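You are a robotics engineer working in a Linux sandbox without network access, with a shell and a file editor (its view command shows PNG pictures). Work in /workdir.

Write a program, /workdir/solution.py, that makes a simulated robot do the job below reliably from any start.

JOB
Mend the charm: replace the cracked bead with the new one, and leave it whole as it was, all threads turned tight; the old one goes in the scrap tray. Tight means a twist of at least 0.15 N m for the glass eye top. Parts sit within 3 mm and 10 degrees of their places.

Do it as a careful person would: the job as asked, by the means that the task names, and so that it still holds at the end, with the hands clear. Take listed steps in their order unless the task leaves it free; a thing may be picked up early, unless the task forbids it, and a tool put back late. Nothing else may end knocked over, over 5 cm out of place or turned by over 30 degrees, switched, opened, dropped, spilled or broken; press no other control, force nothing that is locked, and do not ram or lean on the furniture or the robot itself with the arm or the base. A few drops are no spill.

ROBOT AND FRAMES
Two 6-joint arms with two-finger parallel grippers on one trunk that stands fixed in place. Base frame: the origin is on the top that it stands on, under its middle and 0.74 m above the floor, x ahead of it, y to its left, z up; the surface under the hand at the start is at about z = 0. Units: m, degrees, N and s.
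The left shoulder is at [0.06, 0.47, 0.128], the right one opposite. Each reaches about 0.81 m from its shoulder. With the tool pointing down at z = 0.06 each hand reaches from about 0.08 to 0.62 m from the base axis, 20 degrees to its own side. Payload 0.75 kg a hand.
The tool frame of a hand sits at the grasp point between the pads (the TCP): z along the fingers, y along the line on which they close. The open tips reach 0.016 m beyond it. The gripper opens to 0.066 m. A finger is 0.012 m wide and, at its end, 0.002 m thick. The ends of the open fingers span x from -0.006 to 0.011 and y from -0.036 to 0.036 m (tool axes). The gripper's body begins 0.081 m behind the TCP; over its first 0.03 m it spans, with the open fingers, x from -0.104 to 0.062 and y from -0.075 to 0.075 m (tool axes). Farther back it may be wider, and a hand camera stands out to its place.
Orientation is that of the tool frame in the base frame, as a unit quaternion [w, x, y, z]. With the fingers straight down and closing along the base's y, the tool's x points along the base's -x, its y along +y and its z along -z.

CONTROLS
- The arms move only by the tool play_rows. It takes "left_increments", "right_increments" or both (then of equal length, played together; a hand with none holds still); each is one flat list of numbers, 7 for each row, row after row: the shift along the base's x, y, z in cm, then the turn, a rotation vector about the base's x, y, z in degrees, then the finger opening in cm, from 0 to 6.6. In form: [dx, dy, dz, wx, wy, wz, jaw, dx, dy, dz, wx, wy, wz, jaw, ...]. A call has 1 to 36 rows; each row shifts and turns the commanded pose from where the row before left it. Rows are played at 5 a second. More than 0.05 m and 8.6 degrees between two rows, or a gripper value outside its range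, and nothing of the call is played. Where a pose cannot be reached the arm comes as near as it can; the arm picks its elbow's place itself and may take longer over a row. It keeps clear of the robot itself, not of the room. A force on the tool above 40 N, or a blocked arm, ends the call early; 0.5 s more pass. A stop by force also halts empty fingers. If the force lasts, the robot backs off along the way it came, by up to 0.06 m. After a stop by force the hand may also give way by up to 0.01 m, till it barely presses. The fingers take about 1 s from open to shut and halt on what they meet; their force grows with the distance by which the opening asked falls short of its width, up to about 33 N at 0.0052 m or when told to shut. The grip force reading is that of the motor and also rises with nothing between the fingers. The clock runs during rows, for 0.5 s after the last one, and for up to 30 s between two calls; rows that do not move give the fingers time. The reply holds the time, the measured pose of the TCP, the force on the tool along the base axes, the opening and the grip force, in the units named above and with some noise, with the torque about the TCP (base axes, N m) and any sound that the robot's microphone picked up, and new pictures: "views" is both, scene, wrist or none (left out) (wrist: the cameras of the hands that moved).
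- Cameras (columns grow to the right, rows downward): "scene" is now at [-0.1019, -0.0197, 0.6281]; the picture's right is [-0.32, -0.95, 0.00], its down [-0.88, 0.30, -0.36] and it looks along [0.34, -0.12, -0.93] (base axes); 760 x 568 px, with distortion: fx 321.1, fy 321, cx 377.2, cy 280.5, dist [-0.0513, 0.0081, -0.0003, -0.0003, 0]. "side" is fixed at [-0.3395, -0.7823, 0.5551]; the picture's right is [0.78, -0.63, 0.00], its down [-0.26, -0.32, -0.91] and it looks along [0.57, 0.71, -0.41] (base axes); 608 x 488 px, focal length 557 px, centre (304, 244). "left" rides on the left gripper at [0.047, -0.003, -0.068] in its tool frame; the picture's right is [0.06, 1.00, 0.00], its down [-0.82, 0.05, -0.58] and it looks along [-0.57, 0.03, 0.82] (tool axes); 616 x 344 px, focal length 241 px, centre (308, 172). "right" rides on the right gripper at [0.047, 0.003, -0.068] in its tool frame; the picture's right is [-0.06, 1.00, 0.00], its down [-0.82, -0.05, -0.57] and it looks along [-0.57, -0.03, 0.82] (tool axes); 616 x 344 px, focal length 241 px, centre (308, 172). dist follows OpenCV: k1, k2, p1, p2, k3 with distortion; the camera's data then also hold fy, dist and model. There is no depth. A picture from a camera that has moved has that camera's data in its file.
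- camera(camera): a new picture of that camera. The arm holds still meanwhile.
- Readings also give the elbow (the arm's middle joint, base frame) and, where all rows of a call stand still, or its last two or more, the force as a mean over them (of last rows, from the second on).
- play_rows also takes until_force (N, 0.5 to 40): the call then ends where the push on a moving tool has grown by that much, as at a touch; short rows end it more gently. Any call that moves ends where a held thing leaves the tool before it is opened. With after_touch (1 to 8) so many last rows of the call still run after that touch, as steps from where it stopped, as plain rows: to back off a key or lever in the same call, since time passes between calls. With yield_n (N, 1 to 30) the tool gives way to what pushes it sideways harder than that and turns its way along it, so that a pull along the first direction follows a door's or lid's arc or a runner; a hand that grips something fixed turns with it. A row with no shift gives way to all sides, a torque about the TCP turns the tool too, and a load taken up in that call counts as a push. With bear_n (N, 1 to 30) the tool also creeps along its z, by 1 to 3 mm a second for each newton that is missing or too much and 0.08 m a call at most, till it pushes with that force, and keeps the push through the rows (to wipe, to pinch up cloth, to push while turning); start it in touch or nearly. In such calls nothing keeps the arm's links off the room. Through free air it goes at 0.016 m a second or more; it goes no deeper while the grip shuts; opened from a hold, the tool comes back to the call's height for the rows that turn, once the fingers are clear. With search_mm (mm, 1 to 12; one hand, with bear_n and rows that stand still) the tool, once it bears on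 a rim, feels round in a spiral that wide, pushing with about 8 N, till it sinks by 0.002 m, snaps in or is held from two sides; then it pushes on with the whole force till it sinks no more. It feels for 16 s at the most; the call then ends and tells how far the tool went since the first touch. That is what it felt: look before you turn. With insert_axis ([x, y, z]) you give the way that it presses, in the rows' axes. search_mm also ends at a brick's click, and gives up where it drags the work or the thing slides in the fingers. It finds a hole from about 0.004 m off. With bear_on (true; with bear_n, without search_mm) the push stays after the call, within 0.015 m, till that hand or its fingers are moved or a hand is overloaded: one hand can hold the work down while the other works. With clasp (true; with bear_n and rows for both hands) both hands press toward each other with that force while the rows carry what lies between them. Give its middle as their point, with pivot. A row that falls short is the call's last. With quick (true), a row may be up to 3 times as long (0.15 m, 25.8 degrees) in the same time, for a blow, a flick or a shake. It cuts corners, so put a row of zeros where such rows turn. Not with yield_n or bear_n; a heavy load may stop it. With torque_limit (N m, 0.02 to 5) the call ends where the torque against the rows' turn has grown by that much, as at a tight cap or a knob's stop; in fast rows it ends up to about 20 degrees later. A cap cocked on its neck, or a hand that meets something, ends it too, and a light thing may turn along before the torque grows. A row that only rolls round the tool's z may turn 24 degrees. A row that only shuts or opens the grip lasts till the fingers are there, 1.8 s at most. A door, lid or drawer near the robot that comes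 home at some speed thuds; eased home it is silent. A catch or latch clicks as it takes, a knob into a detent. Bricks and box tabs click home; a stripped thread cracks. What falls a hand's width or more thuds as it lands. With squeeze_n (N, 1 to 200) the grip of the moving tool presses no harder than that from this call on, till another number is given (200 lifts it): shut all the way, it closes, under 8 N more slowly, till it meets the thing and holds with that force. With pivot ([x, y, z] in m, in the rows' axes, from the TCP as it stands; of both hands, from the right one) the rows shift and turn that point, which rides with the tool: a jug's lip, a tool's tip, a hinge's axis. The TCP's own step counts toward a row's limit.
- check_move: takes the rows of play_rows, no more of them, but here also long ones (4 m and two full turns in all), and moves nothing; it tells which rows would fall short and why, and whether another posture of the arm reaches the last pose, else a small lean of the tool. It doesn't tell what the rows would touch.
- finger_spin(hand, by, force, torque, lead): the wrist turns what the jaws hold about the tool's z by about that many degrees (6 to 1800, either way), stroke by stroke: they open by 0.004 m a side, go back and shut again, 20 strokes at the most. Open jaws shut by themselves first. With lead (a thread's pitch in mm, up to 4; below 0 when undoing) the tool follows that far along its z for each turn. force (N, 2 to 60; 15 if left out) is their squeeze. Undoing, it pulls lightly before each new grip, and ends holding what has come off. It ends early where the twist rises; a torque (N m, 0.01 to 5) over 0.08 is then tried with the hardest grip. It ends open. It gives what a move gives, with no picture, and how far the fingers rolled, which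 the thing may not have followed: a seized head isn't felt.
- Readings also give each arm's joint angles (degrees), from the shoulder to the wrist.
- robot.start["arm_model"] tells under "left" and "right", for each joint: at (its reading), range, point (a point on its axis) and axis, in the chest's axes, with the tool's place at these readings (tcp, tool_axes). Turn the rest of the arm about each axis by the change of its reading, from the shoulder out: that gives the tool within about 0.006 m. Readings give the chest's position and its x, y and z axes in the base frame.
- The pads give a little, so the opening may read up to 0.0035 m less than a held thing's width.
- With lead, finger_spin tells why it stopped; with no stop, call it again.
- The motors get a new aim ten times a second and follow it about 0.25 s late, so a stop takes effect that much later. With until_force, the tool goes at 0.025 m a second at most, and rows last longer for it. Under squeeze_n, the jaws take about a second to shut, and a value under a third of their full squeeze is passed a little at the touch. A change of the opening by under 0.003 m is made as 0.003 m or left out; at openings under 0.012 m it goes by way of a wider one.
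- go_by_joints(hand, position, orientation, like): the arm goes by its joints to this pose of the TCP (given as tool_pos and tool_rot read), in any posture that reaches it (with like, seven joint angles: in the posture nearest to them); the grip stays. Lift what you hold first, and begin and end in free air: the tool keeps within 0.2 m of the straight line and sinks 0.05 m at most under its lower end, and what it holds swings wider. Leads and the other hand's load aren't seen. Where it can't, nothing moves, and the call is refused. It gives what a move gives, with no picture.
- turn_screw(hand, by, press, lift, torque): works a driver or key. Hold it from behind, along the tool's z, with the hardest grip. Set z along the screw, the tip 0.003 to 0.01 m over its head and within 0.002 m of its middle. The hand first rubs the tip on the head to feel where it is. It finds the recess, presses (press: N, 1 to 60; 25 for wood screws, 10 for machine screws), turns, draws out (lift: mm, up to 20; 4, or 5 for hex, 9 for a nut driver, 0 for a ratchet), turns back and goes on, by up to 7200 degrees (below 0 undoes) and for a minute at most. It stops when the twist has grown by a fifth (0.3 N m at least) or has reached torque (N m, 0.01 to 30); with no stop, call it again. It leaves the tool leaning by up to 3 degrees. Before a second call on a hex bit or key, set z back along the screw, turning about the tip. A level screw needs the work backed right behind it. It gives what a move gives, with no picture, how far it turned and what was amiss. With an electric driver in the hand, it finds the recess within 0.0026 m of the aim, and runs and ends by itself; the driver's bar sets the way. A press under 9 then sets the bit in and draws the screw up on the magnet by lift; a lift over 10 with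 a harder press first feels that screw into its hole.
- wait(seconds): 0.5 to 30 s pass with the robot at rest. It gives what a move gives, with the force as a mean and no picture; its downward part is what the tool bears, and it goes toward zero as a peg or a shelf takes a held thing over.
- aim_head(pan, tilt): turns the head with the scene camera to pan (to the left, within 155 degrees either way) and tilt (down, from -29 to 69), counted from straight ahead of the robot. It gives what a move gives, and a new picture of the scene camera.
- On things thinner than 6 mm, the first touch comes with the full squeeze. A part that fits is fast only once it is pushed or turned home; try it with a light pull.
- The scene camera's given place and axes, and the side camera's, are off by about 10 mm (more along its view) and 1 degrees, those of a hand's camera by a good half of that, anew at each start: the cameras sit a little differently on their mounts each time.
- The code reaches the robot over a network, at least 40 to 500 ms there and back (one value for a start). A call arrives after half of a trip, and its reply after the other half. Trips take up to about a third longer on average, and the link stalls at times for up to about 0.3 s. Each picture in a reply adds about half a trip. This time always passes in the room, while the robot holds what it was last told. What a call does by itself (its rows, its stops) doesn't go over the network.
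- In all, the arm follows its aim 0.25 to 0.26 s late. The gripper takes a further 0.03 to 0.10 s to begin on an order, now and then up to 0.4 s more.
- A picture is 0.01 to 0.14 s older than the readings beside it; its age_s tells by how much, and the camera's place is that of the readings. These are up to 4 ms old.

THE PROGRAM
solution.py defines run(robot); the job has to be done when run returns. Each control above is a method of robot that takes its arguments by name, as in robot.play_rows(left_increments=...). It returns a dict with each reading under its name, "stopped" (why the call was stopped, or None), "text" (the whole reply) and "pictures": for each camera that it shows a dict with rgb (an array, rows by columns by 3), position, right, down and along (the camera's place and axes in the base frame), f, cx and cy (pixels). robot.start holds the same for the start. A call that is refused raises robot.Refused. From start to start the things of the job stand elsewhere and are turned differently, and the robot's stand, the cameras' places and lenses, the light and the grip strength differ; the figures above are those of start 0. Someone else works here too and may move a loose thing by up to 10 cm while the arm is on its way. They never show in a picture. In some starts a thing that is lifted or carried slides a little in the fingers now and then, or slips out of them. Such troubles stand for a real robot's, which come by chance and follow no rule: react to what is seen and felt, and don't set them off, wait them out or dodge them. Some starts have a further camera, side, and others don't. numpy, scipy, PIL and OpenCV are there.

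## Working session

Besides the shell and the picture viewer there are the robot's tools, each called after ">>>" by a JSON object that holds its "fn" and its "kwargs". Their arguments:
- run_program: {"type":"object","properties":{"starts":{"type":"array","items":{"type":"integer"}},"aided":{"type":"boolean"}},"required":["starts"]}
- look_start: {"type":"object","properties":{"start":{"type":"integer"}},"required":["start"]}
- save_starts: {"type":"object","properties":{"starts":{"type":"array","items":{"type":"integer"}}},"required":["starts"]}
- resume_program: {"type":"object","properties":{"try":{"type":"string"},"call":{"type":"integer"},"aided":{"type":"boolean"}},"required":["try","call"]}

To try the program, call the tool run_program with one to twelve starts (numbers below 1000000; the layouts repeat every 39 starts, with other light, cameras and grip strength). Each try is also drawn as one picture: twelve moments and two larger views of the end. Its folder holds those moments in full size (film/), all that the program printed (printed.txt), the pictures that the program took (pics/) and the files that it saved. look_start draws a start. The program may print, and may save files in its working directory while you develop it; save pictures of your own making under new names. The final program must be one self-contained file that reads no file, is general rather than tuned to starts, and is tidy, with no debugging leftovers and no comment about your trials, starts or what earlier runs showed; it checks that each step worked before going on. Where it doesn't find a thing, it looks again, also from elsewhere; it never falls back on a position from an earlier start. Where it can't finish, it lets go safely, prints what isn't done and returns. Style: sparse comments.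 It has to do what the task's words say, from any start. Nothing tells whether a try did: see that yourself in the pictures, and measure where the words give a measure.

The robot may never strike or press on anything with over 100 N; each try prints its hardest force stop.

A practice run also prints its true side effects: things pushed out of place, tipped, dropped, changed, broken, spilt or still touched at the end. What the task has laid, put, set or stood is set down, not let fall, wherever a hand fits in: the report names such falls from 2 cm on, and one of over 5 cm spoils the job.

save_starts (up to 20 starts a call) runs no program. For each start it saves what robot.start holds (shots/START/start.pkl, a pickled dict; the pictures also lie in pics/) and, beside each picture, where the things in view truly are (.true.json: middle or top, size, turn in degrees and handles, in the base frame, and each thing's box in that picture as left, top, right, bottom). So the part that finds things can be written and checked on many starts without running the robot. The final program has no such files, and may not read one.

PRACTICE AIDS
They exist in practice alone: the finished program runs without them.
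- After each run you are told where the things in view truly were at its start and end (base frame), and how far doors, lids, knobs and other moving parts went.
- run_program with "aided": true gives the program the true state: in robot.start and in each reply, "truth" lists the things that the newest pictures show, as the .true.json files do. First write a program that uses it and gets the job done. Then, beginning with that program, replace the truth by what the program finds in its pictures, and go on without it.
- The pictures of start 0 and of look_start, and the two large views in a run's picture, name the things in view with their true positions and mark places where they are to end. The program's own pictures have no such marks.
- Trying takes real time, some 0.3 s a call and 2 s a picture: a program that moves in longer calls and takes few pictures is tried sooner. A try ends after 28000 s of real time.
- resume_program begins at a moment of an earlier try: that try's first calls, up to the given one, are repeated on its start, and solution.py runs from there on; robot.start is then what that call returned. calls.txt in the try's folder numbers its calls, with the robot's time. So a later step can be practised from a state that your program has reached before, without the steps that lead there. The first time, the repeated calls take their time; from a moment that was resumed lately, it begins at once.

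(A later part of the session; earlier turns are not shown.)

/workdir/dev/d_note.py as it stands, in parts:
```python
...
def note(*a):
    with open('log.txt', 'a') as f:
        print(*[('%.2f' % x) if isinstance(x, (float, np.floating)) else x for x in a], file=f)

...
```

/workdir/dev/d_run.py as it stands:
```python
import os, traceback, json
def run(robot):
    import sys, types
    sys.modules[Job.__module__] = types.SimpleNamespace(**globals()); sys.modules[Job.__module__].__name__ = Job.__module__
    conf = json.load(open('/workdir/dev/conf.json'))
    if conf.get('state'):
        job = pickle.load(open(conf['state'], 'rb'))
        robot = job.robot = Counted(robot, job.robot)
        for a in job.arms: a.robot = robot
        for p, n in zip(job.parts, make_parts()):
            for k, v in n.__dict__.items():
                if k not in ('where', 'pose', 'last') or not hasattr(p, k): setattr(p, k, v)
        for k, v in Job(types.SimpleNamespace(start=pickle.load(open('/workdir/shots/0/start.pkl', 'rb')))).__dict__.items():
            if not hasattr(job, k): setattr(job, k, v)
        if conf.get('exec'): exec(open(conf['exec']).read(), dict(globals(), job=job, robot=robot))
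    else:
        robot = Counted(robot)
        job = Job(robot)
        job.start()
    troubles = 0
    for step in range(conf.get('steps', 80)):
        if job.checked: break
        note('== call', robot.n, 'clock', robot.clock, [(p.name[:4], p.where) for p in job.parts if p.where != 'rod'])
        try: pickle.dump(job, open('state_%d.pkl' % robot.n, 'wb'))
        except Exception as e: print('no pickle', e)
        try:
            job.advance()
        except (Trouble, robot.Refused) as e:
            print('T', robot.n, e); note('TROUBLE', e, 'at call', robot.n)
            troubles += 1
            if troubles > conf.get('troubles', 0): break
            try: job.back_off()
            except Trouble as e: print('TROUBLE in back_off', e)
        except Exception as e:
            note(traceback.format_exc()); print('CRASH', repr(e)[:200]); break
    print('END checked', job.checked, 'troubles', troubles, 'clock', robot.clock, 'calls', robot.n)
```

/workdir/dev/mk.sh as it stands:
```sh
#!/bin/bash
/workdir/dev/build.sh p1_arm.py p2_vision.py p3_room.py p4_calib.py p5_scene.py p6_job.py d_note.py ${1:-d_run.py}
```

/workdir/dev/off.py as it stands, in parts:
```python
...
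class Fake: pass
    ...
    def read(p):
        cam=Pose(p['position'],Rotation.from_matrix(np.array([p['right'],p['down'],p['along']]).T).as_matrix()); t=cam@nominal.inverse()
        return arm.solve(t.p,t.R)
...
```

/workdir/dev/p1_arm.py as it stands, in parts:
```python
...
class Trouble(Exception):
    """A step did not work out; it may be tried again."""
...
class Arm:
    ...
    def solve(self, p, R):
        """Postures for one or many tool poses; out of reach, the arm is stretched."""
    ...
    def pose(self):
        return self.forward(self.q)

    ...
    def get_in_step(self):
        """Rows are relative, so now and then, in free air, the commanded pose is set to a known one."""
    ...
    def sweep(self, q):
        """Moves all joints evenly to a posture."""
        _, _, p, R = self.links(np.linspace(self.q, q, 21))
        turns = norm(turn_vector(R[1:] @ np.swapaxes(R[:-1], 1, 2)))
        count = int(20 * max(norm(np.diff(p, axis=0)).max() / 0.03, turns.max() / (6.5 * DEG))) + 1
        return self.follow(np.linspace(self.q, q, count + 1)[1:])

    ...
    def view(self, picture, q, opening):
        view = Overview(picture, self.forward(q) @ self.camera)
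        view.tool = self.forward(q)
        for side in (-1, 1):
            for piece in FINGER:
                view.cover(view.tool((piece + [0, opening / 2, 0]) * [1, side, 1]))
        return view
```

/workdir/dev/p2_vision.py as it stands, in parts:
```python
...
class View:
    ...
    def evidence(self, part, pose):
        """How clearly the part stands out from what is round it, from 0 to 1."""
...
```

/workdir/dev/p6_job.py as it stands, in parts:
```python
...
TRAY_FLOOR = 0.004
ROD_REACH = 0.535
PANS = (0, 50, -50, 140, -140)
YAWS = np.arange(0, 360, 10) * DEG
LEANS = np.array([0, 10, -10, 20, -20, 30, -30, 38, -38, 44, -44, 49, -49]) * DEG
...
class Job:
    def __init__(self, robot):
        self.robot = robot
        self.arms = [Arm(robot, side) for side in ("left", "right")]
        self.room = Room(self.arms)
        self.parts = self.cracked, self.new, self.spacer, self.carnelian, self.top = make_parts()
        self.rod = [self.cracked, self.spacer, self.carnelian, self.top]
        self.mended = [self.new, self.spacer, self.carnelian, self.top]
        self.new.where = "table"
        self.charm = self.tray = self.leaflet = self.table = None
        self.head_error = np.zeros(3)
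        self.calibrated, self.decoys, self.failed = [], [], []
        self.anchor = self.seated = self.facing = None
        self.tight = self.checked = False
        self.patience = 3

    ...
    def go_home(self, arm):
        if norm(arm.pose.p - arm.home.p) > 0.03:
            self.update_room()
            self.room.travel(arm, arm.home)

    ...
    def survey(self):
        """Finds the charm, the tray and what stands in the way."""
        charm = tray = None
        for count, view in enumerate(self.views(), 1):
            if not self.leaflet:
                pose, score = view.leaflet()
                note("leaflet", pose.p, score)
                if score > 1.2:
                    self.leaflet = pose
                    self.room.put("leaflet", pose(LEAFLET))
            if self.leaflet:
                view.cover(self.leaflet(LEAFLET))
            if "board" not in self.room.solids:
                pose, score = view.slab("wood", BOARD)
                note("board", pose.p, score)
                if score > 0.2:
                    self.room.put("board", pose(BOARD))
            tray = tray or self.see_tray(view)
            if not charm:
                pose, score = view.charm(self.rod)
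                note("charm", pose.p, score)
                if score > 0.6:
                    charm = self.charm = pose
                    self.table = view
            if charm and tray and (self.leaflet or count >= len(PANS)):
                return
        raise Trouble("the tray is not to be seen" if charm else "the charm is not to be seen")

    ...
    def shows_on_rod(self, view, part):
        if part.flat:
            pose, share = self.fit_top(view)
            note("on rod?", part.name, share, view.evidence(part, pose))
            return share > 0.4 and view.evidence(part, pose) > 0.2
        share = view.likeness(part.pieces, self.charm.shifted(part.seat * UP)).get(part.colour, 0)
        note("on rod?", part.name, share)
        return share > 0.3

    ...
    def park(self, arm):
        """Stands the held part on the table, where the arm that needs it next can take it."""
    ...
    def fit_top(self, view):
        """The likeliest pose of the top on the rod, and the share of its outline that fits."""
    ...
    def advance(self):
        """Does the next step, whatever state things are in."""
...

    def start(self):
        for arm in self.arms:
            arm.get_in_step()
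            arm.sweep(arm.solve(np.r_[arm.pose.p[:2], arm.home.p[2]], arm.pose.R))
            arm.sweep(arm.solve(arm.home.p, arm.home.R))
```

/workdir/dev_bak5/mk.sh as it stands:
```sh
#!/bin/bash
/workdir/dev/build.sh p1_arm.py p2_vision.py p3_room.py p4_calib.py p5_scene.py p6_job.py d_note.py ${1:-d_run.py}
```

```bash
cd /workdir; grep -n "self.charm = None\|self.tray = None\|not self.charm\|if self.charm\|self.tray" dev/p6_job.py; grep -h TROUBLE runs/02[0-2]*/log.txt runs/018*/log.txt | sed -E 's/ at call.*//' | sort | uniq -c | sort -rn
```

```text
45:        self.charm = self.tray = self.leaflet = self.table = None
55:        if self.charm:
162:            self.tray = pose
177:            self.charm = None
285:        self.charm = None
440:        self.go(arm, self.viewpoint(arm, self.tray.p, (-35, 0, 130)) or self.over_tray(arm).shifted(0.09 * UP))
442:            before, view = self.tray.p, arm.look()
445:                self.tray = None
449:            if norm(self.tray.p - before) < 0.015:
458:            self.cracked.lose(self.tray.p)
462:        goal, cost = self.choose_placing(arm, self.tray.p + TRAY_FLOOR * UP, 0.07, ("tray",))
468:        return np.all(np.abs(self.tray.inverse()(place)[:2]) < TRAY.max(0)[:2] - 0.005)
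501:        return self.tray.p if part is self.cracked else self.charm.p
800:        if not self.charm or not self.tray:
804:        elif arm and arm.held is self.cracked and (arm.distance(self.tray.p) < 0.56 or arm is self.nearest(self.tray.p)):
824:        arm = self.nearest(self.tray.p)
825:        pose = self.viewpoint(arm, self.tray.p, (-10, 0, 150))
829:            self.see_tray(view, self.tray.p)
     11 TROUBLE the hand's camera does not find the charm
      8 TROUBLE the glass eye top does not go on the rod
      8 TROUBLE the carnelian bead has moved
      2 TROUBLE the new bead has slipped out of the fingers
      2 TROUBLE the new bead has moved
      1 TROUBLE the white spacer has moved
      1 TROUBLE the new bead is not where it was
      1 TROUBLE the glass eye top has slipped out of the fingers
      1 TROUBLE the carnelian bead has turned in the fingers
      1 TROUBLE the carnelian bead has slipped out of the fingers
      1 TROUBLE the carnelian bead does not go on the rod
```

```bash
cd /workdir; python3 - <<'E'
def sub(f,a,b):
    s=open(f).read(); assert s.count(a)==1,(f,a,s.count(a)); open(f,'w').write(s.replace(a,b))
J='dev/p6_job.py'
sub(J,'''            self.charm = None
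            self.patience''','''            self.surveyed = False
            self.patience''')
sub(J,'''        self.charm = None
        raise Trouble("the charm is not where it was")''','''        self.surveyed = False
        raise Trouble("the charm is not where it was")''')
sub(J,'''                self.tray = None
''','''                self.surveyed = False
''')
sub(J,'if not self.charm or not self.tray:','if not self.surveyed:')
sub(J,'self.tight = self.checked = False','self.surveyed = self.tight = self.checked = False')
sub(J,'''count >= len(PANS)):
                return''','''count >= len(PANS)):
                self.surveyed = True
                return''')
sub(J,'''            pose, share = self.fit_top(view)
            note("on rod?", part.name, share, view.evidence(part, pose))
            return share > 0.4 and view.evidence(part, pose) > 0.2
''','''            return self.fit_top(view)[1] > 0.5
''')
sub(J,'''    def start(self):
        for arm in self.arms:
            arm.get_in_step()
            arm.sweep(arm.solve(np.r_[arm.pose.p[:2], arm.home.p[2]], arm.pose.R))
            arm.sweep(arm.solve(arm.home.p, arm.home.R))
''','''    def start(self):
        for arm in self.arms:
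            arm.get_in_step()
            arm.sweep(arm.solve(np.r_[arm.pose.p[:2], arm.home.p[2]], arm.pose.R))
            arm.sweep(arm.solve(arm.home.p, arm.home.R))

    def leave(self):
        """Sets down what is held and takes the hands away."""
        for arm in self.arms:
            if arm.held:
                self.park(arm)
        for arm in self.arms:
            self.go_home(arm)

    def undone(self):
        items = [f"the {part.name} is not on the rod" for part in self.mended if part not in self.rod]
        items += ["the cracked bead is not in the tray"] * (self.cracked.where != "tray")
        items += ["the top is not tightened"] * (not self.tight)
        return "; ".join(items) or "the last look is missing"

    def attempt(self, step):
        """Runs a step; where it goes wrong, says why and gets the hands into free air."""
        for action in (step, self.back_off, self.back_off):
            try:
                action()
                return action is step
            except Exception as trouble:
                print(f"Trouble: {trouble}.")
                note("TROUBLE", trouble, "at call", self.robot.n, "" if isinstance(trouble, Trouble) else traceback.format_exc())
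        return False
''')
open('dev/p7_run.py','w').write('''

def run(robot):
    job = Job(robot)
    job.attempt(job.start)
    troubles = 0
    for _ in range(MOST_STEPS):
        troubles += not job.attempt(job.advance)
        if job.checked or troubles > MOST_TROUBLES:
            break
    if job.checked:
        print("The charm is mended, and the cracked bead lies in the scrap tray.")
        return
    for _ in range(4):
        if job.attempt(job.leave):
            break
    print(f"Not done: {job.undone()}.")
''')
sub(J,'''ROD_REACH = 0.535
''','''ROD_REACH = 0.535
MOST_STEPS, MOST_TROUBLES = 160, 30
''')
D='dev/d_run.py'
s=open(D).read()
i=s.index('        try:\n            job.advance()')
s=s[:i]+'''        troubles += not job.attempt(job.advance)
        if troubles > conf.get('troubles', 0): break
    if not job.checked and conf.get('leave'):
        for _ in range(4):
            if job.attempt(job.leave): break
        print(job.undone())
    print('END checked', job.checked, 'troubles', troubles, 'clock', robot.clock, 'calls', robot.n)
'''
open(D,'w').write(s)
E
echo '{"troubles": 12, "leave": 1}' > dev/conf.json; dev/mk.sh; sed -n '/def survey/,/def see_tray/p;/def calibrate_arm/,/def cover_others/p' dev/p6_job.py
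```

```text
    def survey(self):
        """Finds the charm, the tray and what stands in the way."""
        charm = tray = None
        for count, view in enumerate(self.views(), 1):
            if not self.leaflet:
                pose, score = view.leaflet()
                note("leaflet", pose.p, score)
                if score > 1.2:
                    self.leaflet = pose
                    self.room.put("leaflet", pose(LEAFLET))
            if self.leaflet:
                view.cover(self.leaflet(LEAFLET))
            if "board" not in self.room.solids:
                pose, score = view.slab("wood", BOARD)
                note("board", pose.p, score)
                if score > 0.2:
                    self.room.put("board", pose(BOARD))
            tray = tray or self.see_tray(view)
            if not charm:
                pose, score = view.charm(self.rod)
                note("charm", pose.p, score)
                if score > 0.6:
                    charm = self.charm = pose
                    self.table = view
            if charm and tray and (self.leaflet or count >= len(PANS)):
                self.surveyed = True
                return
        raise Trouble("the tray is not to be seen" if charm else "the charm is not to be seen")

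    def see_tray(self, view, near=None):
    def calibrate_arm(self):
        """Calibrates the next arm, and with the first one the head's camera, on the charm."""
        arm = min((arm for arm in self.arms if arm not in self.calibrated), key=lambda arm: arm.distance(self.charm.p))
        shots = []
        for spot, roll, lean in CALIBRATION:
            pose = self.viewpoint(arm, self.charm.p + 0.09 * UP, spot, roll, lean)
            if pose:
                self.go(arm, pose)
                shots.append((arm.picture(), arm.read.copy(), arm.opening))
        place = calibrate(arm, shots, stack(self.rod), self.charm.p, 0.004 if self.calibrated else 0.02) if shots else None
        if place is None:
            self.surveyed = False
            self.patience -= len(self.calibrated)
            if not self.patience:
                self.calibrated.append(arm)
            raise Trouble("the hand's camera does not find the charm")
        if not self.calibrated:
            self.head_error += (place - self.charm.p) @ self.table.pose.R
            self.charm, self.leaflet = Pose(place), None
            self.room.remove("board")
            self.survey()
            self.charm = Pose(place)
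        self.calibrated.append(arm)

    def cover_others(self, view, part):
```

>>> {"fn": "run_program", "kwargs": {"starts": [43,42,40,56,39,44,45,47,73,74,75,72], "aided": true}}

```text
start 43: the program ran to its end; ended at 821 s after 537 calls; force stops 0; side effects: none; picture: runs/023_start43/film.png
truly, at the start (base frame, m): charm foot middle [0.01, 0.169, 0.074], turned -114.0 degrees; amethyst bead middle [0.01, 0.169, 0.044], turned -114.0 degrees; brass spacer middle [0.01, 0.169, 0.065], turned -114.0 degrees; new bead middle [0.187, 0.049, 0.015], turned 128.0 degrees; white spacer middle [0.01, 0.169, 0.106], turned -114.0 degrees; carnelian bead middle [0.01, 0.169, 0.125], turned -114.0 degrees; glass eye top middle [0.01, 0.169, 0.167], turned -114.0 degrees; cracked bead middle [0.01, 0.169, 0.085], turned -114.0 degrees; scrap tray top [0.218, 0.174, 0.004], turned -58.0 degrees; sealed bead pot middle [0.5, -0.44, 0.039], turned -90.0 degrees; sealed bead pot middle [0.51, 0.55, 0.039], turned -90.0 degrees; sealed bead pot middle [0.52, -0.35, 0.039], turned -90.0 degrees; leaflet middle [0.449, 0.147, 0.133], turned -101.0 degrees; scrap tray middle [0.218, 0.174, 0.013], turned -58.0 degrees
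truly, at the end (base frame, m): charm foot middle [0.014, 0.177, 0.074], turned -116.0 degrees; amethyst bead middle [0.014, 0.177, 0.044], turned -116.0 degrees; brass spacer middle [0.014, 0.177, 0.065], turned -116.0 degrees; new bead middle [0.014, 0.176, 0.085], turned 89.0 degrees; white spacer middle [0.014, 0.176, 0.106], turned -121.0 degrees; carnelian bead middle [0.013, 0.177, 0.125], turned -129.0 degrees; glass eye top middle [0.014, 0.177, 0.167], turned -113.0 degrees; cracked bead middle [0.22, 0.172, 0.019], turned -73.0 degrees; scrap tray top [0.218, 0.174, 0.004], turned -58.0 degrees; sealed bead pot middle [0.5, -0.44, 0.039], turned -90.0 degrees; sealed bead pot middle [0.51, 0.55, 0.039], turned -90.0 degrees; sealed bead pot middle [0.52, -0.35, 0.039], turned -90.0 degrees; sealed bead pot middle [0.51, -0.69, 0.039], turned -90.0 degrees; leaflet middle [0.449, 0.147, 0.133], turned -101.0 degrees; scrap tray middle [0.218, 0.174, 0.013], turned -58.0 degrees
END checked True troubles 0 clock 820.7 calls 537

start 42: the program ran to its end; ended at 912 s after 560 calls; force stops 0; side effects: none; picture: runs/023_start42/film.png
truly, at the start (base frame, m): charm foot middle [0.238, -0.028, 0.074], turned -123.0 degrees; amethyst bead middle [0.238, -0.028, 0.044], turned -123.0 degrees; brass spacer middle [0.238, -0.028, 0.065], turned -123.0 degrees; new bead middle [0.044, -0.317, 0.027], turned 119.0 degrees; white spacer middle [0.238, -0.028, 0.106], turned -123.0 degrees; carnelian bead middle [0.238, -0.028, 0.125], turned -123.0 degrees; glass eye top middle [0.238, -0.028, 0.167], turned -123.0 degrees; cracked bead middle [0.238, -0.028, 0.085], turned -123.0 degrees; scrap tray top [0.072, 0.165, 0.004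], turned -103.0 degrees; leaflet middle [0.465, -0.019, 0.133], turned -82.0 degrees; scrap tray middle [0.072, 0.165, 0.013], turned -103.0 degrees; bead peg board middle [0.08, -0.239, 0.011], turned -109.0 degrees
truly, at the end (base frame, m): charm foot middle [0.237, -0.034, 0.074], turned -124.0 degrees; amethyst bead middle [0.237, -0.034, 0.044], turned -124.0 degrees; brass spacer middle [0.237, -0.034, 0.065], turned -125.0 degrees; new bead middle [0.237, -0.033, 0.085], turned 104.0 degrees; white spacer middle [0.237, -0.033, 0.106], turned -131.0 degrees; carnelian bead middle [0.237, -0.033, 0.125], turned -130.0 degrees; glass eye top middle [0.237, -0.034, 0.167], turned -126.0 degrees; cracked bead middle [0.07, 0.161, 0.019], turned -36.0 degrees; scrap tray top [0.072, 0.165, 0.004], turned -103.0 degrees; sealed bead pot middle [0.51, 0.45, 0.039], turned -90.0 degrees; sealed bead pot middle [0.5, -0.54, 0.039], turned -90.0 degrees; sealed bead pot middle [0.52, -0.45, 0.039], turned -90.0 degrees; bead peg board middle [0.08, -0.239, 0.011], turned -109.0 degrees
Trouble: the cracked bead has moved.
END checked True troubles 1 clock 911.7 calls 560

start 40: the program ran to its end; ended at 832 s after 556 calls; force stops 0; side effects: none; picture: runs/023_start40/film.png
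truly, at the start (base frame, m): charm foot middle [0.129, -0.046, 0.074], turned -138.0 degrees; amethyst bead middle [0.129, -0.046, 0.044], turned -138.0 degrees; brass spacer middle [0.129, -0.046, 0.065], turned -138.0 degrees; new bead middle [-0.017, -0.233, 0.016], turned 100.0 degrees; white spacer middle [0.129, -0.046, 0.106], turned -138.0 degrees; carnelian bead middle [0.129, -0.046, 0.125], turned -138.0 degrees; glass eye top middle [0.129, -0.046, 0.167], turned -138.0 degrees; cracked bead middle [0.129, -0.046, 0.085], turned -138.0 degrees; scrap tray top [0.127, 0.149, 0.004], turned -55.0 degrees; leaflet middle [0.484, -0.108, 0.133], turned -92.0 degrees; scrap tray middle [0.127, 0.149, 0.013], turned -55.0 degrees; bead peg board middle [0.086, -0.264, 0.011], turned -92.0 degrees
truly, at the end (base frame, m): charm foot middle [0.127, -0.048, 0.074], turned -136.0 degrees; amethyst bead middle [0.127, -0.048, 0.044], turned -136.0 degrees; brass spacer middle [0.127, -0.048, 0.065], turned -137.0 degrees; new bead middle [0.127, -0.048, 0.085], turned 35.0 degrees; white spacer middle [0.127, -0.049, 0.106], turned -136.0 degrees; carnelian bead middle [0.127, -0.049, 0.125], turned -137.0 degrees; glass eye top middle [0.127, -0.048, 0.167], turned 47.0 degrees; cracked bead middle [0.13, 0.151, 0.019], turned -136.0 degrees; scrap tray top [0.127, 0.149, 0.004], turned -55.0 degrees; sealed bead pot middle [0.51, 0.4, 0.039], turned -90.0 degrees; sealed bead pot middle [0.52, -0.5, 0.039], turned -90.0 degrees; sealed bead pot middle [0.5, -0.59, 0.039], turned -90.0 degrees; bead peg board middle [0.086, -0.264, 0.011], turned -92.0 degrees
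Trouble: the cracked bead has slipped out of the fingers.
Trouble: the new bead has slipped out of the fingers.
END checked True troubles 2 clock 831.8 calls 556

start 56: the program ran to its end; ended at 734 s after 514 calls; force stops 0; side effects: none; picture: runs/023_start56/film.png
truly, at the start (base frame, m): charm foot middle [0.089, 0.187, 0.074], turned -100.0 degrees; amethyst bead middle [0.089, 0.187, 0.044], turned -100.0 degrees; brass spacer middle [0.089, 0.187, 0.065], turned -100.0 degrees; new bead middle [0.124, 0.001, 0.015], turned 77.0 degrees; white spacer middle [0.089, 0.187, 0.106], turned -100.0 degrees; carnelian bead middle [0.089, 0.187, 0.125], turned -100.0 degrees; glass eye top middle [0.089, 0.187, 0.167], turned -100.0 degrees; cracked bead middle [0.089, 0.187, 0.085], turned -100.0 degrees; scrap tray top [0.228, 0.149, 0.004], turned -76.0 degrees; sealed bead pot middle [0.5, -0.44, 0.039], turned -90.0 degrees; sealed bead pot middle [0.52, -0.35, 0.039], turned -90.0 degrees; sealed bead pot middle [0.51, 0.55, 0.039], turned -90.0 degrees; sealed bead pot middle [0.51, -0.69, 0.039], turned -90.0 degrees; leaflet middle [0.415, 0.135, 0.133], turned -93.0 degrees
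truly, at the end (base frame, m): charm foot middle [0.089, 0.185, 0.074], turned -92.0 degrees; amethyst bead middle [0.089, 0.185, 0.044], turned -92.0 degrees; brass spacer middle [0.089, 0.185, 0.065], turned -92.0 degrees; new bead middle [0.089, 0.186, 0.085], turned 46.0 degrees; white spacer middle [0.089, 0.185, 0.106], turned -97.0 degrees; carnelian bead middle [0.09, 0.186, 0.125], turned -96.0 degrees; glass eye top middle [0.089, 0.185, 0.167], turned -100.0 degrees; cracked bead middle [0.228, 0.152, 0.019], turned -72.0 degrees; scrap tray top [0.228, 0.149, 0.004], turned -76.0 degrees; sealed bead pot middle [0.5, -0.44, 0.039], turned -90.0 degrees; sealed bead pot middle [0.51, 0.55, 0.039], turned -90.0 degrees; sealed bead pot middle [0.52, -0.35, 0.039], turned -90.0 degrees; sealed bead pot middle [0.51, -0.69, 0.039], turned -90.0 degrees; leaflet middle [0.415, 0.135, 0.133], turned -93.0 degrees
END checked True troubles 0 clock 733.8 calls 514

start 39: the program ran to its end; ended at 891 s after 522 calls; force stops 0; side effects: none; picture: runs/023_start39/film.png
truly, at the start (base frame, m): charm foot middle [0.137, 0.022, 0.074], turned -89.0 degrees; amethyst bead middle [0.137, 0.022, 0.044], turned -89.0 degrees; brass spacer middle [0.137, 0.022, 0.065], turned -89.0 degrees; new bead middle [0.026, -0.31, 0.027], turned 138.0 degrees; white spacer middle [0.137, 0.022, 0.106], turned -89.0 degrees; carnelian bead middle [0.137, 0.022, 0.125], turned -89.0 degrees; glass eye top middle [0.137, 0.022, 0.167], turned -89.0 degrees; cracked bead middle [0.137, 0.022, 0.085], turned -89.0 degrees; scrap tray top [0.156, 0.185, 0.004], turned -75.0 degrees; sealed bead pot middle [0.46, 0.45, 0.039], turned -90.0 degrees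; sealed bead pot middle [0.45, -0.54, 0.039], turned -90.0 degrees; sealed bead pot middle [0.47, -0.45, 0.039], turned -90.0 degrees; scrap tray middle [0.156, 0.185, 0.013], turned -75.0 degrees
truly, at the end (base frame, m): charm foot middle [0.133, 0.026, 0.074], turned -85.0 degrees; amethyst bead middle [0.133, 0.026, 0.044], turned -85.0 degrees; brass spacer middle [0.133, 0.026, 0.065], turned -85.0 degrees; new bead middle [0.133, 0.026, 0.085], turned 127.0 degrees; white spacer middle [0.133, 0.025, 0.106], turned 54.0 degrees; carnelian bead middle [0.133, 0.026, 0.125], turned -97.0 degrees; glass eye top middle [0.133, 0.026, 0.167], turned -87.0 degrees; cracked bead middle [0.152, 0.185, 0.019], turned -62.0 degrees; scrap tray top [0.156, 0.185, 0.004], turned -75.0 degrees; sealed bead pot middle [0.46, 0.45, 0.039], turned -90.0 degrees; sealed bead pot middle [0.45, -0.54, 0.039], turned -90.0 degrees; sealed bead pot middle [0.47, -0.45, 0.039], turned -90.0 degrees; scrap tray middle [0.156, 0.185, 0.013], turned -75.0 degrees
Trouble: the white spacer has moved.
END checked True troubles 1 clock 891.1 calls 522

start 44: the program ran to its end; ended at 815 s after 537 calls; force stops 0; side effects: none; picture: runs/023_start44/film.png
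truly, at the start (base frame, m): charm foot middle [0.154, -0.002, 0.074], turned -90.0 degrees; amethyst bead middle [0.154, -0.002, 0.044], turned -90.0 degrees; brass spacer middle [0.154, -0.002, 0.065], turned -90.0 degrees; new bead middle [0.19, -0.098, 0.015], turned 134.0 degrees; white spacer middle [0.154, -0.002, 0.106], turned -90.0 degrees; carnelian bead middle [0.154, -0.002, 0.125], turned -90.0 degrees; glass eye top middle [0.154, -0.002, 0.167], turned -90.0 degrees; cracked bead middle [0.154, -0.002, 0.085], turned -90.0 degrees; scrap tray top [0.132, 0.188, 0.004], turned -63.0 degrees; leaflet middle [0.431, -0.108, 0.133], turned -78.0 degrees; scrap tray middle [0.132, 0.188, 0.013], turned -63.0 degrees; bead peg board middle [0.048, -0.171, 0.011], turned -79.0 degrees; sealed bead pot middle [0.51, 0.45, 0.039], turned -90.0 degrees
truly, at the end (base frame, m): charm foot middle [0.151, -0.003, 0.074], turned -88.0 degrees; amethyst bead middle [0.151, -0.003, 0.044], turned -88.0 degrees; brass spacer middle [0.151, -0.003, 0.065], turned -88.0 degrees; new bead middle [0.151, -0.002, 0.085], turned -58.0 degrees; white spacer middle [0.151, -0.002, 0.106], turned -79.0 degrees; carnelian bead middle [0.152, -0.002, 0.125], turned -88.0 degrees; glass eye top middle [0.151, -0.003, 0.167], turned -92.0 degrees; cracked bead middle [0.129, 0.193, 0.019], turned -89.0 degrees; scrap tray top [0.132, 0.188, 0.004], turned -63.0 degrees; sealed bead pot middle [0.51, 0.45, 0.039], turned -90.0 degrees; sealed bead pot middle [0.5, -0.54, 0.039], turned -90.0 degrees; sealed bead pot middle [0.52, -0.45, 0.039], turned -90.0 degrees; scrap tray middle [0.132, 0.188, 0.013], turned -63.0 degrees
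END checked True troubles 0 clock 814.6 calls 537

start 45: the program ran to its end; ended at 920 s after 665 calls; force stops 0; side effects: none; picture: runs/023_start45/film.png
truly, at the start (base frame, m): charm foot middle [0.216, -0.04, 0.074], turned -103.0 degrees; amethyst bead middle [0.216, -0.04, 0.044], turned -103.0 degrees; brass spacer middle [0.216, -0.04, 0.065], turned -103.0 degrees; new bead middle [-0.006, -0.342, 0.016], turned 52.0 degrees; white spacer middle [0.216, -0.04, 0.106], turned -103.0 degrees; carnelian bead middle [0.216, -0.04, 0.125], turned -103.0 degrees; glass eye top middle [0.216, -0.04, 0.167], turned -103.0 degrees; cracked bead middle [0.216, -0.04, 0.085], turned -103.0 degrees; scrap tray top [0.215, 0.202, 0.004], turned -93.0 degrees; leaflet middle [0.416, 0.05, 0.133], turned -85.0 degrees; scrap tray middle [0.215, 0.202, 0.013], turned -93.0 degrees; bead peg board middle [0.099, -0.259, 0.011], turned -95.0 degrees; sealed bead pot middle [0.52, -0.45, 0.039], turned -90.0 degrees
truly, at the end (base frame, m): charm foot middle [0.215, -0.048, 0.074], turned -102.0 degrees; amethyst bead middle [0.214, -0.048, 0.044], turned -102.0 degrees; brass spacer middle [0.214, -0.048, 0.065], turned -102.0 degrees; new bead middle [0.215, -0.048, 0.085], turned 10.0 degrees; white spacer middle [0.214, -0.048, 0.106], turned 49.0 degrees; carnelian bead middle [0.214, -0.048, 0.125], turned 111.0 degrees; glass eye top middle [0.215, -0.048, 0.167], turned -100.0 degrees; cracked bead middle [0.215, 0.2, 0.019], turned -89.0 degrees; scrap tray top [0.215, 0.202, 0.004], turned -93.0 degrees; sealed bead pot middle [0.51, 0.45, 0.039], turned -90.0 degrees; sealed bead pot middle [0.5, -0.54, 0.039], turned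 -90.0 degrees; sealed bead pot middle [0.52, -0.45, 0.039], turned -90.0 degrees; scrap tray middle [0.215, 0.202, 0.013], turned -93.0 degrees; bead peg board middle [0.098, -0.259, 0.011], turned -95.0 degrees
Trouble: the carnelian bead has slipped out of the fingers.
Trouble: the carnelian bead does not go on the rod.
END checked True troubles 2 clock 919.7 calls 665

start 47: the program ran to its end; ended at 733 s after 514 calls; force stops 0; side effects: none; picture: runs/023_start47/film.png
truly, at the start (base frame, m): charm foot middle [0.26, -0.168, 0.074], turned -102.0 degrees; amethyst bead middle [0.26, -0.168, 0.044], turned -102.0 degrees; brass spacer middle [0.26, -0.168, 0.065], turned -102.0 degrees; new bead middle [0.248, -0.314, 0.015], turned -76.0 degrees; white spacer middle [0.26, -0.168, 0.106], turned -102.0 degrees; carnelian bead middle [0.26, -0.168, 0.125], turned -102.0 degrees; glass eye top middle [0.26, -0.168, 0.167], turned -102.0 degrees; cracked bead middle [0.26, -0.168, 0.085], turned -102.0 degrees; scrap tray top [0.209, -0.022, 0.004], turned 16.0 degrees; sealed bead pot middle [0.46, 0.4, 0.039], turned -90.0 degrees; leaflet middle [0.435, -0.142, 0.133], turned -88.0 degrees; sealed bead pot middle [0.47, -0.5, 0.039], turned -90.0 degrees; bead peg board middle [0.008, -0.214, 0.011], turned -62.0 degrees; sealed bead pot middle [0.45, -0.59, 0.039], turned -90.0 degrees; scrap tray middle [0.209, -0.022, 0.013], turned 16.0 degrees
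truly, at the end (base frame, m): charm foot middle [0.26, -0.171, 0.074], turned -103.0 degrees; amethyst bead middle [0.26, -0.171, 0.044], turned -103.0 degrees; brass spacer middle [0.26, -0.171, 0.065], turned -104.0 degrees; new bead middle [0.26, -0.172, 0.085], turned -50.0 degrees; white spacer middle [0.26, -0.172, 0.106], turned -109.0 degrees; carnelian bead middle [0.259, -0.171, 0.125], turned -106.0 degrees; glass eye top middle [0.26, -0.171, 0.167], turned -102.0 degrees; cracked bead middle [0.214, -0.021, 0.019], turned -91.0 degrees; scrap tray top [0.209, -0.022, 0.004], turned 16.0 degrees; sealed bead pot middle [0.47, -0.5, 0.039], turned -90.0 degrees; sealed bead pot middle [0.46, 0.4, 0.039], turned -90.0 degrees; sealed bead pot middle [0.45, -0.59, 0.039], turned -90.0 degrees; leaflet middle [0.435, -0.142, 0.133], turned -88.0 degrees
END checked True troubles 0 clock 732.6 calls 514

start 73: the program ran to its end; ended at 820 s after 393 calls; force stops 0; side effects: none; picture: runs/023_start73/film.png
truly, at the start (base frame, m): charm foot middle [0.17, 0.002, 0.074], turned -107.0 degrees; amethyst bead middle [0.17, 0.002, 0.044], turned -107.0 degrees; brass spacer middle [0.17, 0.002, 0.065], turned -107.0 degrees; new bead middle [0.346, -0.277, 0.016], turned 143.0 degrees; white spacer middle [0.17, 0.002, 0.106], turned -107.0 degrees; carnelian bead middle [0.17, 0.002, 0.125], turned -107.0 degrees; glass eye top middle [0.17, 0.002, 0.167], turned -107.0 degrees; cracked bead middle [0.17, 0.002, 0.085], turned -107.0 degrees; scrap tray top [0.138, 0.155, 0.004], turned -102.0 degrees; scrap tray middle [0.138, 0.155, 0.013], turned -102.0 degrees; leaflet middle [0.422, -0.047, 0.133], turned -97.0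 degrees; sealed bead pot middle [0.5, -0.54, 0.039], turned -90.0 degrees; sealed bead pot middle [0.52, -0.45, 0.039], turned -90.0 degrees; bead peg board middle [0.149, -0.249, 0.011], turned -64.0 degrees
truly, at the end (base frame, m): charm foot middle [0.168, 0.007, 0.074], turned -105.0 degrees; amethyst bead middle [0.168, 0.007, 0.044], turned -105.0 degrees; brass spacer middle [0.168, 0.007, 0.065], turned -105.0 degrees; new bead middle [0.346, -0.277, 0.016], turned 143.0 degrees; white spacer middle [0.299, 0.198, 0.006], turned -94.0 degrees; carnelian bead middle [-0.001, 0.155, 0.013], turned 85.0 degrees; glass eye top middle [0.267, 0.122, 0.03], turned 29.0 degrees; cracked bead middle [0.139, 0.16, 0.019], turned -105.0 degrees; scrap tray top [0.138, 0.155, 0.004], turned -102.0 degrees; sealed bead pot middle [0.5, -0.54, 0.039], turned -90.0 degrees; sealed bead pot middle [0.51, 0.45, 0.039], turned -90.0 degrees; sealed bead pot middle [0.52, -0.45, 0.039], turned -90.0 degrees; bead peg board middle [0.149, -0.249, 0.011], turned -64.0 degrees
Trouble: the new bead is not where it was.
Trouble: the new bead is not where it was.
Trouble: the new bead is not where it was.
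Trouble: the new bead is not where it was.
Trouble: the new bead is not where it was.
Trouble: the new bead is not where it was.
Trouble: the new bead is not where it was.
Trouble: the new bead is not where it was.
Trouble: the new bead is not where it was.
Trouble: the new bead is not where it was.
Trouble: the new bead is not where it was.
Trouble: the new bead is not where it was.
Trouble: the new bead is not where it was.
the new bead is not on the rod; the white spacer is not on the rod; the carnelian bead is not on the rod; the glass eye top is not on the rod; the top is not tightened
END checked False troubles 13 clock 819.8 calls 393

start 74: the program ran to its end; ended at 837 s after 548 calls; force stops 0; side effects: none; picture: runs/023_start74/film.png
truly, at the start (base frame, m): charm foot middle [0.137, -0.074, 0.074], turned 97.0 degrees; amethyst bead middle [0.137, -0.074, 0.044], turned 97.0 degrees; brass spacer middle [0.137, -0.074, 0.065], turned 97.0 degrees; new bead middle [-0.078, 0.194, 0.016], turned 162.0 degrees; white spacer middle [0.137, -0.074, 0.106], turned 97.0 degrees; carnelian bead middle [0.137, -0.074, 0.125], turned 97.0 degrees; glass eye top middle [0.137, -0.074, 0.167], turned 97.0 degrees; cracked bead middle [0.137, -0.074, 0.085], turned 97.0 degrees; scrap tray top [-0.004, -0.157, 0.004], turned 79.0 degrees
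truly, at the end (base frame, m): charm foot middle [0.135, -0.079, 0.074], turned 99.0 degrees; amethyst bead middle [0.135, -0.08, 0.044], turned 98.0 degrees; brass spacer middle [0.135, -0.08, 0.065], turned 98.0 degrees; new bead middle [0.134, -0.079, 0.085], turned 91.0 degrees; white spacer middle [0.135, -0.079, 0.106], turned 94.0 degrees; carnelian bead middle [0.134, -0.079, 0.125], turned 94.0 degrees; glass eye top middle [0.135, -0.079, 0.167], turned 101.0 degrees; cracked bead middle [-0.002, -0.159, 0.019], turned 66.0 degrees; scrap tray top [-0.004, -0.157, 0.004], turned 79.0 degrees
Trouble: the white spacer has slipped out of the fingers.
END checked True troubles 1 clock 837.4 calls 548

start 75: the program ran to its end; ended at 951 s after 531 calls; force stops 0; side effects: none; picture: runs/023_start75/film.png
truly, at the start (base frame, m): charm foot middle [0.131, -0.057, 0.074], turned -111.0 degrees; amethyst bead middle [0.131, -0.057, 0.044], turned -111.0 degrees; brass spacer middle [0.131, -0.057, 0.065], turned -111.0 degrees; new bead middle [0.052, -0.186, 0.027], turned 170.0 degrees; white spacer middle [0.131, -0.057, 0.106], turned -111.0 degrees; carnelian bead middle [0.131, -0.057, 0.125], turned -111.0 degrees; glass eye top middle [0.131, -0.057, 0.167], turned -111.0 degrees; cracked bead middle [0.131, -0.057, 0.085], turned -111.0 degrees; scrap tray top [0.163, 0.146, 0.004], turned -94.0 degrees; sealed bead pot middle [0.46, 0.4, 0.039], turned -90.0 degrees; leaflet middle [0.406, 0.051, 0.133], turned -99.0 degrees; bead peg board middle [0.057, -0.256, 0.011], turned -88.0 degrees; sealed bead pot middle [0.47, -0.5, 0.039], turned -90.0 degrees
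truly, at the end (base frame, m): charm foot middle [0.133, -0.063, 0.074], turned -115.0 degrees; amethyst bead middle [0.133, -0.063, 0.044], turned -116.0 degrees; brass spacer middle [0.133, -0.063, 0.065], turned -116.0 degrees; new bead middle [0.133, -0.063, 0.085], turned 154.0 degrees; white spacer middle [0.133, -0.063, 0.106], turned -115.0 degrees; carnelian bead middle [0.133, -0.063, 0.125], turned -116.0 degrees; glass eye top middle [0.133, -0.063, 0.167], turned -114.0 degrees; cracked bead middle [0.163, 0.147, 0.019], turned -101.0 degrees; scrap tray top [0.163, 0.146, 0.004], turned -94.0 degrees; sealed bead pot middle [0.46, 0.4, 0.039], turned -90.0 degrees; sealed bead pot middle [0.47, -0.5, 0.039], turned -90.0 degrees; sealed bead pot middle [0.45, -0.59, 0.039], turned -90.0 degrees; bead peg board middle [0.057, -0.256, 0.011], turned -88.0 degrees
END checked True troubles 0 clock 950.5 calls 531

start 72: the program ran to its end; ended at 828 s after 528 calls; force stops 0; side effects: none; picture: runs/023_start72/film.png
truly, at the start (base frame, m): charm foot middle [0.129, -0.002, 0.074], turned -99.0 degrees; amethyst bead middle [0.129, -0.002, 0.044], turned -99.0 degrees; brass spacer middle [0.129, -0.002, 0.065], turned -99.0 degrees; new bead middle [0.104, -0.291, 0.015], turned 40.0 degrees; white spacer middle [0.129, -0.002, 0.106], turned -99.0 degrees; carnelian bead middle [0.129, -0.002, 0.125], turned -99.0 degrees; glass eye top middle [0.129, -0.002, 0.167], turned -99.0 degrees; cracked bead middle [0.129, -0.002, 0.085], turned -99.0 degrees; scrap tray top [0.001, 0.164, 0.004], turned -91.0 degrees; leaflet middle [0.416, 0.017, 0.133], turned -90.0 degrees; sealed bead pot middle [0.45, -0.49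, 0.039], turned -90.0 degrees; sealed bead pot middle [0.47, -0.4, 0.039], turned -90.0 degrees; sealed bead pot middle [0.46, -0.74, 0.039], turned -90.0 degrees; scrap tray middle [0.001, 0.164, 0.013], turned -91.0 degrees
truly, at the end (base frame, m): charm foot middle [0.129, 0.004, 0.074], turned -94.0 degrees; amethyst bead middle [0.129, 0.004, 0.044], turned -94.0 degrees; brass spacer middle [0.129, 0.004, 0.065], turned -94.0 degrees; new bead middle [0.129, 0.003, 0.085], turned 37.0 degrees; white spacer middle [0.129, 0.003, 0.106], turned -98.0 degrees; carnelian bead middle [0.128, 0.004, 0.125], turned -84.0 degrees; glass eye top middle [0.129, 0.004, 0.167], turned -98.0 degrees; cracked bead middle [0.005, 0.164, 0.019], turned -153.0 degrees; scrap tray top [0.001, 0.164, 0.004], turned -91.0 degrees; sealed bead pot middle [0.46, 0.5, 0.039], turned -90.0 degrees; sealed bead pot middle [0.45, -0.49, 0.039], turned -90.0 degrees; sealed bead pot middle [0.47, -0.4, 0.039], turned -90.0 degrees; sealed bead pot middle [0.46, -0.74, 0.039], turned -90.0 degrees
END checked True troubles 0 clock 827.6 calls 528
```

```bash
cd /workdir; grep -n "" runs/023_start73/log.txt | sed -n '1,24p' | cut -c1-200; echo ...; grep -n -A45 "set down cracked" runs/023_start73/log.txt | cut -c1-200
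```

```text
1:== call 6 clock 8.70 [('new ', 'table')]
2:leaflet [ 0.4 -0.1 -0. ] 1.73
3:board [ 0.1 -0.3  0. ] 0.98
4:tray [127.5 133.8   0. ] 77.97 1.00
5:charm [ 0.2 -0.   0. ] 0.90
6:== call 7 clock 10.10 [('new ', 'table')]
7:joints [ 0.8  0.8 -1.5 -0.  -1.  -0.4] [171.9   4.2   0. ] 1.67 5
8:joints [ 0.9  0.7 -1.5 -0.1 -1.  -0.4] [172.    4.4   0. ] 2.22 5
9:leaflet [ 0.4 -0.  -0. ] 1.73
10:board [ 0.2 -0.2  0. ] 0.97
11:tray [146.2 158.8   0. ] 78.44 1.00
12:charm [0.2 0.  0. ] 0.90
13:== call 19 clock 40.60 [('new ', 'table')]
14:joints [ 1.2  0.5 -1.4 -3.3  1.3  1. ] [172.2  -0.3   0. ] 2.97 5
15:joints [ 1.2  0.5 -1.5 -3.3  1.3  1. ] [172.2  -0.4   0. ] 3.02 5
16:== call 29 clock 63.80 [('new ', 'table')]
17:   spot new bead [ 356.8 -277.4   14. ] -2.08
18:   spot new bead [ 511.  -538.5   14. ] -0.77
19:find new bead [array([ 356.8, -277.4,   14. ])]
20:== call 31 clock 71.20 [('new ', 'table')]
21:  charm 0 [171.1   0.8   1.9] [ 0.2 -0.2] 0.91
22:  charm 0 [171.1   0.8   2.3] [ 0.2 -0.1] 0.91
23:  top -0.78 73.38 0.88
24:  charm 0 [173.   -0.    2.2] [ 0.1 -0.1] 0.95
...
106:set down cracked bead False 1.19 [0.  1.4 6.9]
107-  see cracked bead 3 1.34 [141.5 155.2  19.8] [-0.  0.  1.] 0.50 ([0.139, 0.16, 0.019], -105.0, 0)
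108-== call 230 clock 401.60 [('crac', 'tray'), ('new ', 'table'), ('whit', 'table'), ('carn', 'table'), ('glas', 'table')]
109-  see new bead 3 1.32 [ 356.5 -269.2   14.2] [ 0. -0.  1.] 0.00 ([0.346, -0.277, 0.016], 143.0, 36)
110-  see new bead 3 1.16 [ 357.  -263.8   14. ] [-0. -0.  1.] 0.00 ([0.346, -0.277, 0.016], 143.0, 36)
111-bore 0 0 None
112-  see new bead 3 1.21 [ 356.4 -264.3   18.8] [-0.  0.  1.] 0.00 ([0.346, -0.277, 0.016], 143.0, 36)
113-bore 90 0 None
114-  see new bead 1 0 ([0.346, -0.277, 0.016], 143.0, 36)
115-TROUBLE the new bead is not where it was at call 242 
116-== call 243 clock 431.50 [('crac', 'tray'), ('new ', 'table'), ('whit', 'table'), ('carn', 'table'), ('glas', 'table')]
117-  see new bead 3 1.34 [ 356.6 -269.6   14. ] [-0.  0.  1.] 0.00 ([0.346, -0.277, 0.016], 143.0, 36)
118-  see new bead 3 1.02 [ 355.  -267.    17.3] [0. 0. 1.] 0.00 ([0.346, -0.277, 0.016], 143.0, 36)
119-bore 0 0 None
120-  see new bead 3 1.23 [ 355.4 -265.    19.8] [0. 0. 1.] 0.00 ([0.346, -0.277, 0.016], 143.0, 36)
121-bore 90 0 None
122-  see new bead 1 0 ([0.346, -0.277, 0.016], 143.0, 36)
123-TROUBLE the new bead is not where it was at call 254 
124-== call 255 clock 462.30 [('crac', 'tray'), ('new ', 'table'), ('whit', 'table'), ('carn', 'table'), ('glas', 'table')]
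125-  see new bead 3 1.26 [ 355.7 -269.8   15.4] [0. 0. 1.] 0.00 ([0.346, -0.277, 0.016], 143.0, 36)
126-  see new bead 3 1.10 [ 356.7 -264.1   14.3] [0. 0. 1.] 0.00 ([0.346, -0.277, 0.016], 143.0, 36)
127-bore 0 0 None
128-  see new bead 3 1.31 [ 356.6 -264.6   18.7] [0. 0. 1.] 0.00 ([0.346, -0.277, 0.016], 143.0, 36)
129-bore 90 0 None
130-  see new bead 1 0 ([0.346, -0.277, 0.016], 143.0, 36)
131-TROUBLE the new bead is not where it was at call 267 
132-== call 268 clock 494.30 [('crac', 'tray'), ('new ', 'table'), ('whit', 'table'), ('carn', 'table'), ('glas', 'table')]
133-  see new bead 3 1.27 [ 355.7 -270.    14.9] [0. 0. 1.] 0.00 ([0.346, -0.277, 0.016], 143.0, 36)
134-  see new bead 3 1.15 [ 357.1 -263.9   14. ] [0. 0. 1.] 0.00 ([0.346, -0.277, 0.016], 143.0, 36)
135-bore 0 0 None
136-  see new bead 3 1.24 [ 357.4 -264.4   17.7] [-0. -0.  1.] 0.00 ([0.346, -0.277, 0.016], 143.0, 36)
137-bore 90 0 None
138-  see new bead 1 0 ([0.346, -0.277, 0.016], 143.0, 36)
139-TROUBLE the new bead is not where it was at call 279 
140-== call 280 clock 525.30 [('crac', 'tray'), ('new ', 'table'), ('whit', 'table'), ('carn', 'table'), ('glas', 'table')]
141-  see new bead 3 1.31 [ 356.8 -269.8   13.7] [-0. -0.  1.] 0.00 ([0.346, -0.277, 0.016], 143.0, 36)
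142-  see new bead 3 1.05 [ 355.1 -267.    17.1] [-0. -0.  1.] 0.00 ([0.346, -0.277, 0.016], 143.0, 36)
143-bore 0 0 None
144-  see new bead 3 1.20 [ 355.5 -264.9   19.6] [-0. -0.  1.] 0.00 ([0.346, -0.277, 0.016], 143.0, 36)
145-bore 90 0 None
146-  see new bead 1 0 ([0.346, -0.277, 0.016], 143.0, 36)
147-TROUBLE the new bead is not where it was at call 291 
148-== call 292 clock 556.50 [('crac', 'tray'), ('new ', 'table'), ('whit', 'table'), ('carn', 'table'), ('glas', 'table')]
149-  see new bead 3 1.12 [ 355.6 -270.1   15.1] [-0. -0.  1.] 0.00 ([0.346, -0.277, 0.016], 143.0, 36)
150-  see new bead 3 1.16 [ 356.7 -264.    14. ] [-0. -0.  1.] 0.00 ([0.346, -0.277, 0.016], 143.0, 36)
151-bore 0 0 None
```

```bash
cd /workdir; grep -n -B6 -A6 "TROUBLE" runs/023_start42/log.txt runs/023_start39/log.txt | cut -d: -f2- | cut -c1-220 | sed -E 's/^runs[^ ]*log.txt-//'
```

```text
105-set down cracked bead False -1.99 [1.  4.2 9.3]
106-  see cracked bead 3 1.22 [117.4  29.9  11.9] [0.2 0.3 0.9] 20.15 ([0.116, 0.034, 0.015], -143.0, 0)
107-== call 232 clock 394.00 [('crac', 'table'), ('new ', 'table'), ('whit', 'table'), ('carn', 'table'), ('glas', 'table')]
108-  see cracked bead 3 1.37 [116.8  34.6  14.2] [0.2 0.3 0.9] 20.15 ([0.116, 0.034, 0.015], -143.0, 0)
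109-grasp cracked bead left 0.47 10.00
110-  see cracked bead 1 0 None
111:TROUBLE the cracked bead has moved at call 240 
112-== call 241 clock 417.70 [('crac', 'table'), ('new ', 'table'), ('whit', 'table'), ('carn', 'table'), ('glas', 'table')]
113-   spot cracked bead [69.9 52.6 14.5] -2.81
114-  see cracked bead 2 1.32 [71.  52.5 15.8] [-0. -0.  1.] 0.00 None
115-grasp cracked bead left 0.82 20.00
116-  see cracked bead 3 1.11 [69.1 50.3 17.9] [-0. -0.  1.] 0.00 None
117-  see cracked bead 3 1.19 [68.9 49.4 18.4] [ 0. -0.  1.] 0.00 None
--
136-TRUE rel [ 0.   0.  85.5] tilt 0.0 yaw 128 | foot z 0.5 tilt 0.0 yaw -83
137-on rod? new bead 0.85
138-== call 284 clock 486.70 [('crac', 'tray'), ('whit', 'table'), ('carn', 'table'), ('glas', 'table')]
139-  see white spacer 3 1.42 [-91.3 150.8   6.4] [0. 0. 1.] 0.03 ([-0.085, 0.155, 0.006], -114.0, 0)
140-grasp white spacer left 0.01 0.00
141-  see white spacer 1 0 ([-0.079, 0.102, 0.006], -119.0, 0)
142:TROUBLE the white spacer has moved at call 292 
143-== call 293 clock 509.30 [('crac', 'tray'), ('whit', 'table'), ('carn', 'table'), ('glas', 'table')]
144-   spot white spacer [-86.3 102.5  12. ] -2.41
145-  see white spacer 2 1.25 [-85.3  98.1   7. ] [-0. -0.  1.] 0.14 ([-0.079, 0.102, 0.006], -119.0, 0)
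146-grasp white spacer left 0.95 10.00
147-  see white spacer 3 1.41 [-85.3  95.4   8. ] [-0. -0.  1.] 0.13 ([-0.079, 0.102, 0.006], -119.0, 0)
148-  see white spacer 3 1.41 [-85.2  95.1   7.3] [-0.  0.  1.] 0.46 ([-0.079, 0.102, 0.006], -119.0, 0)
```

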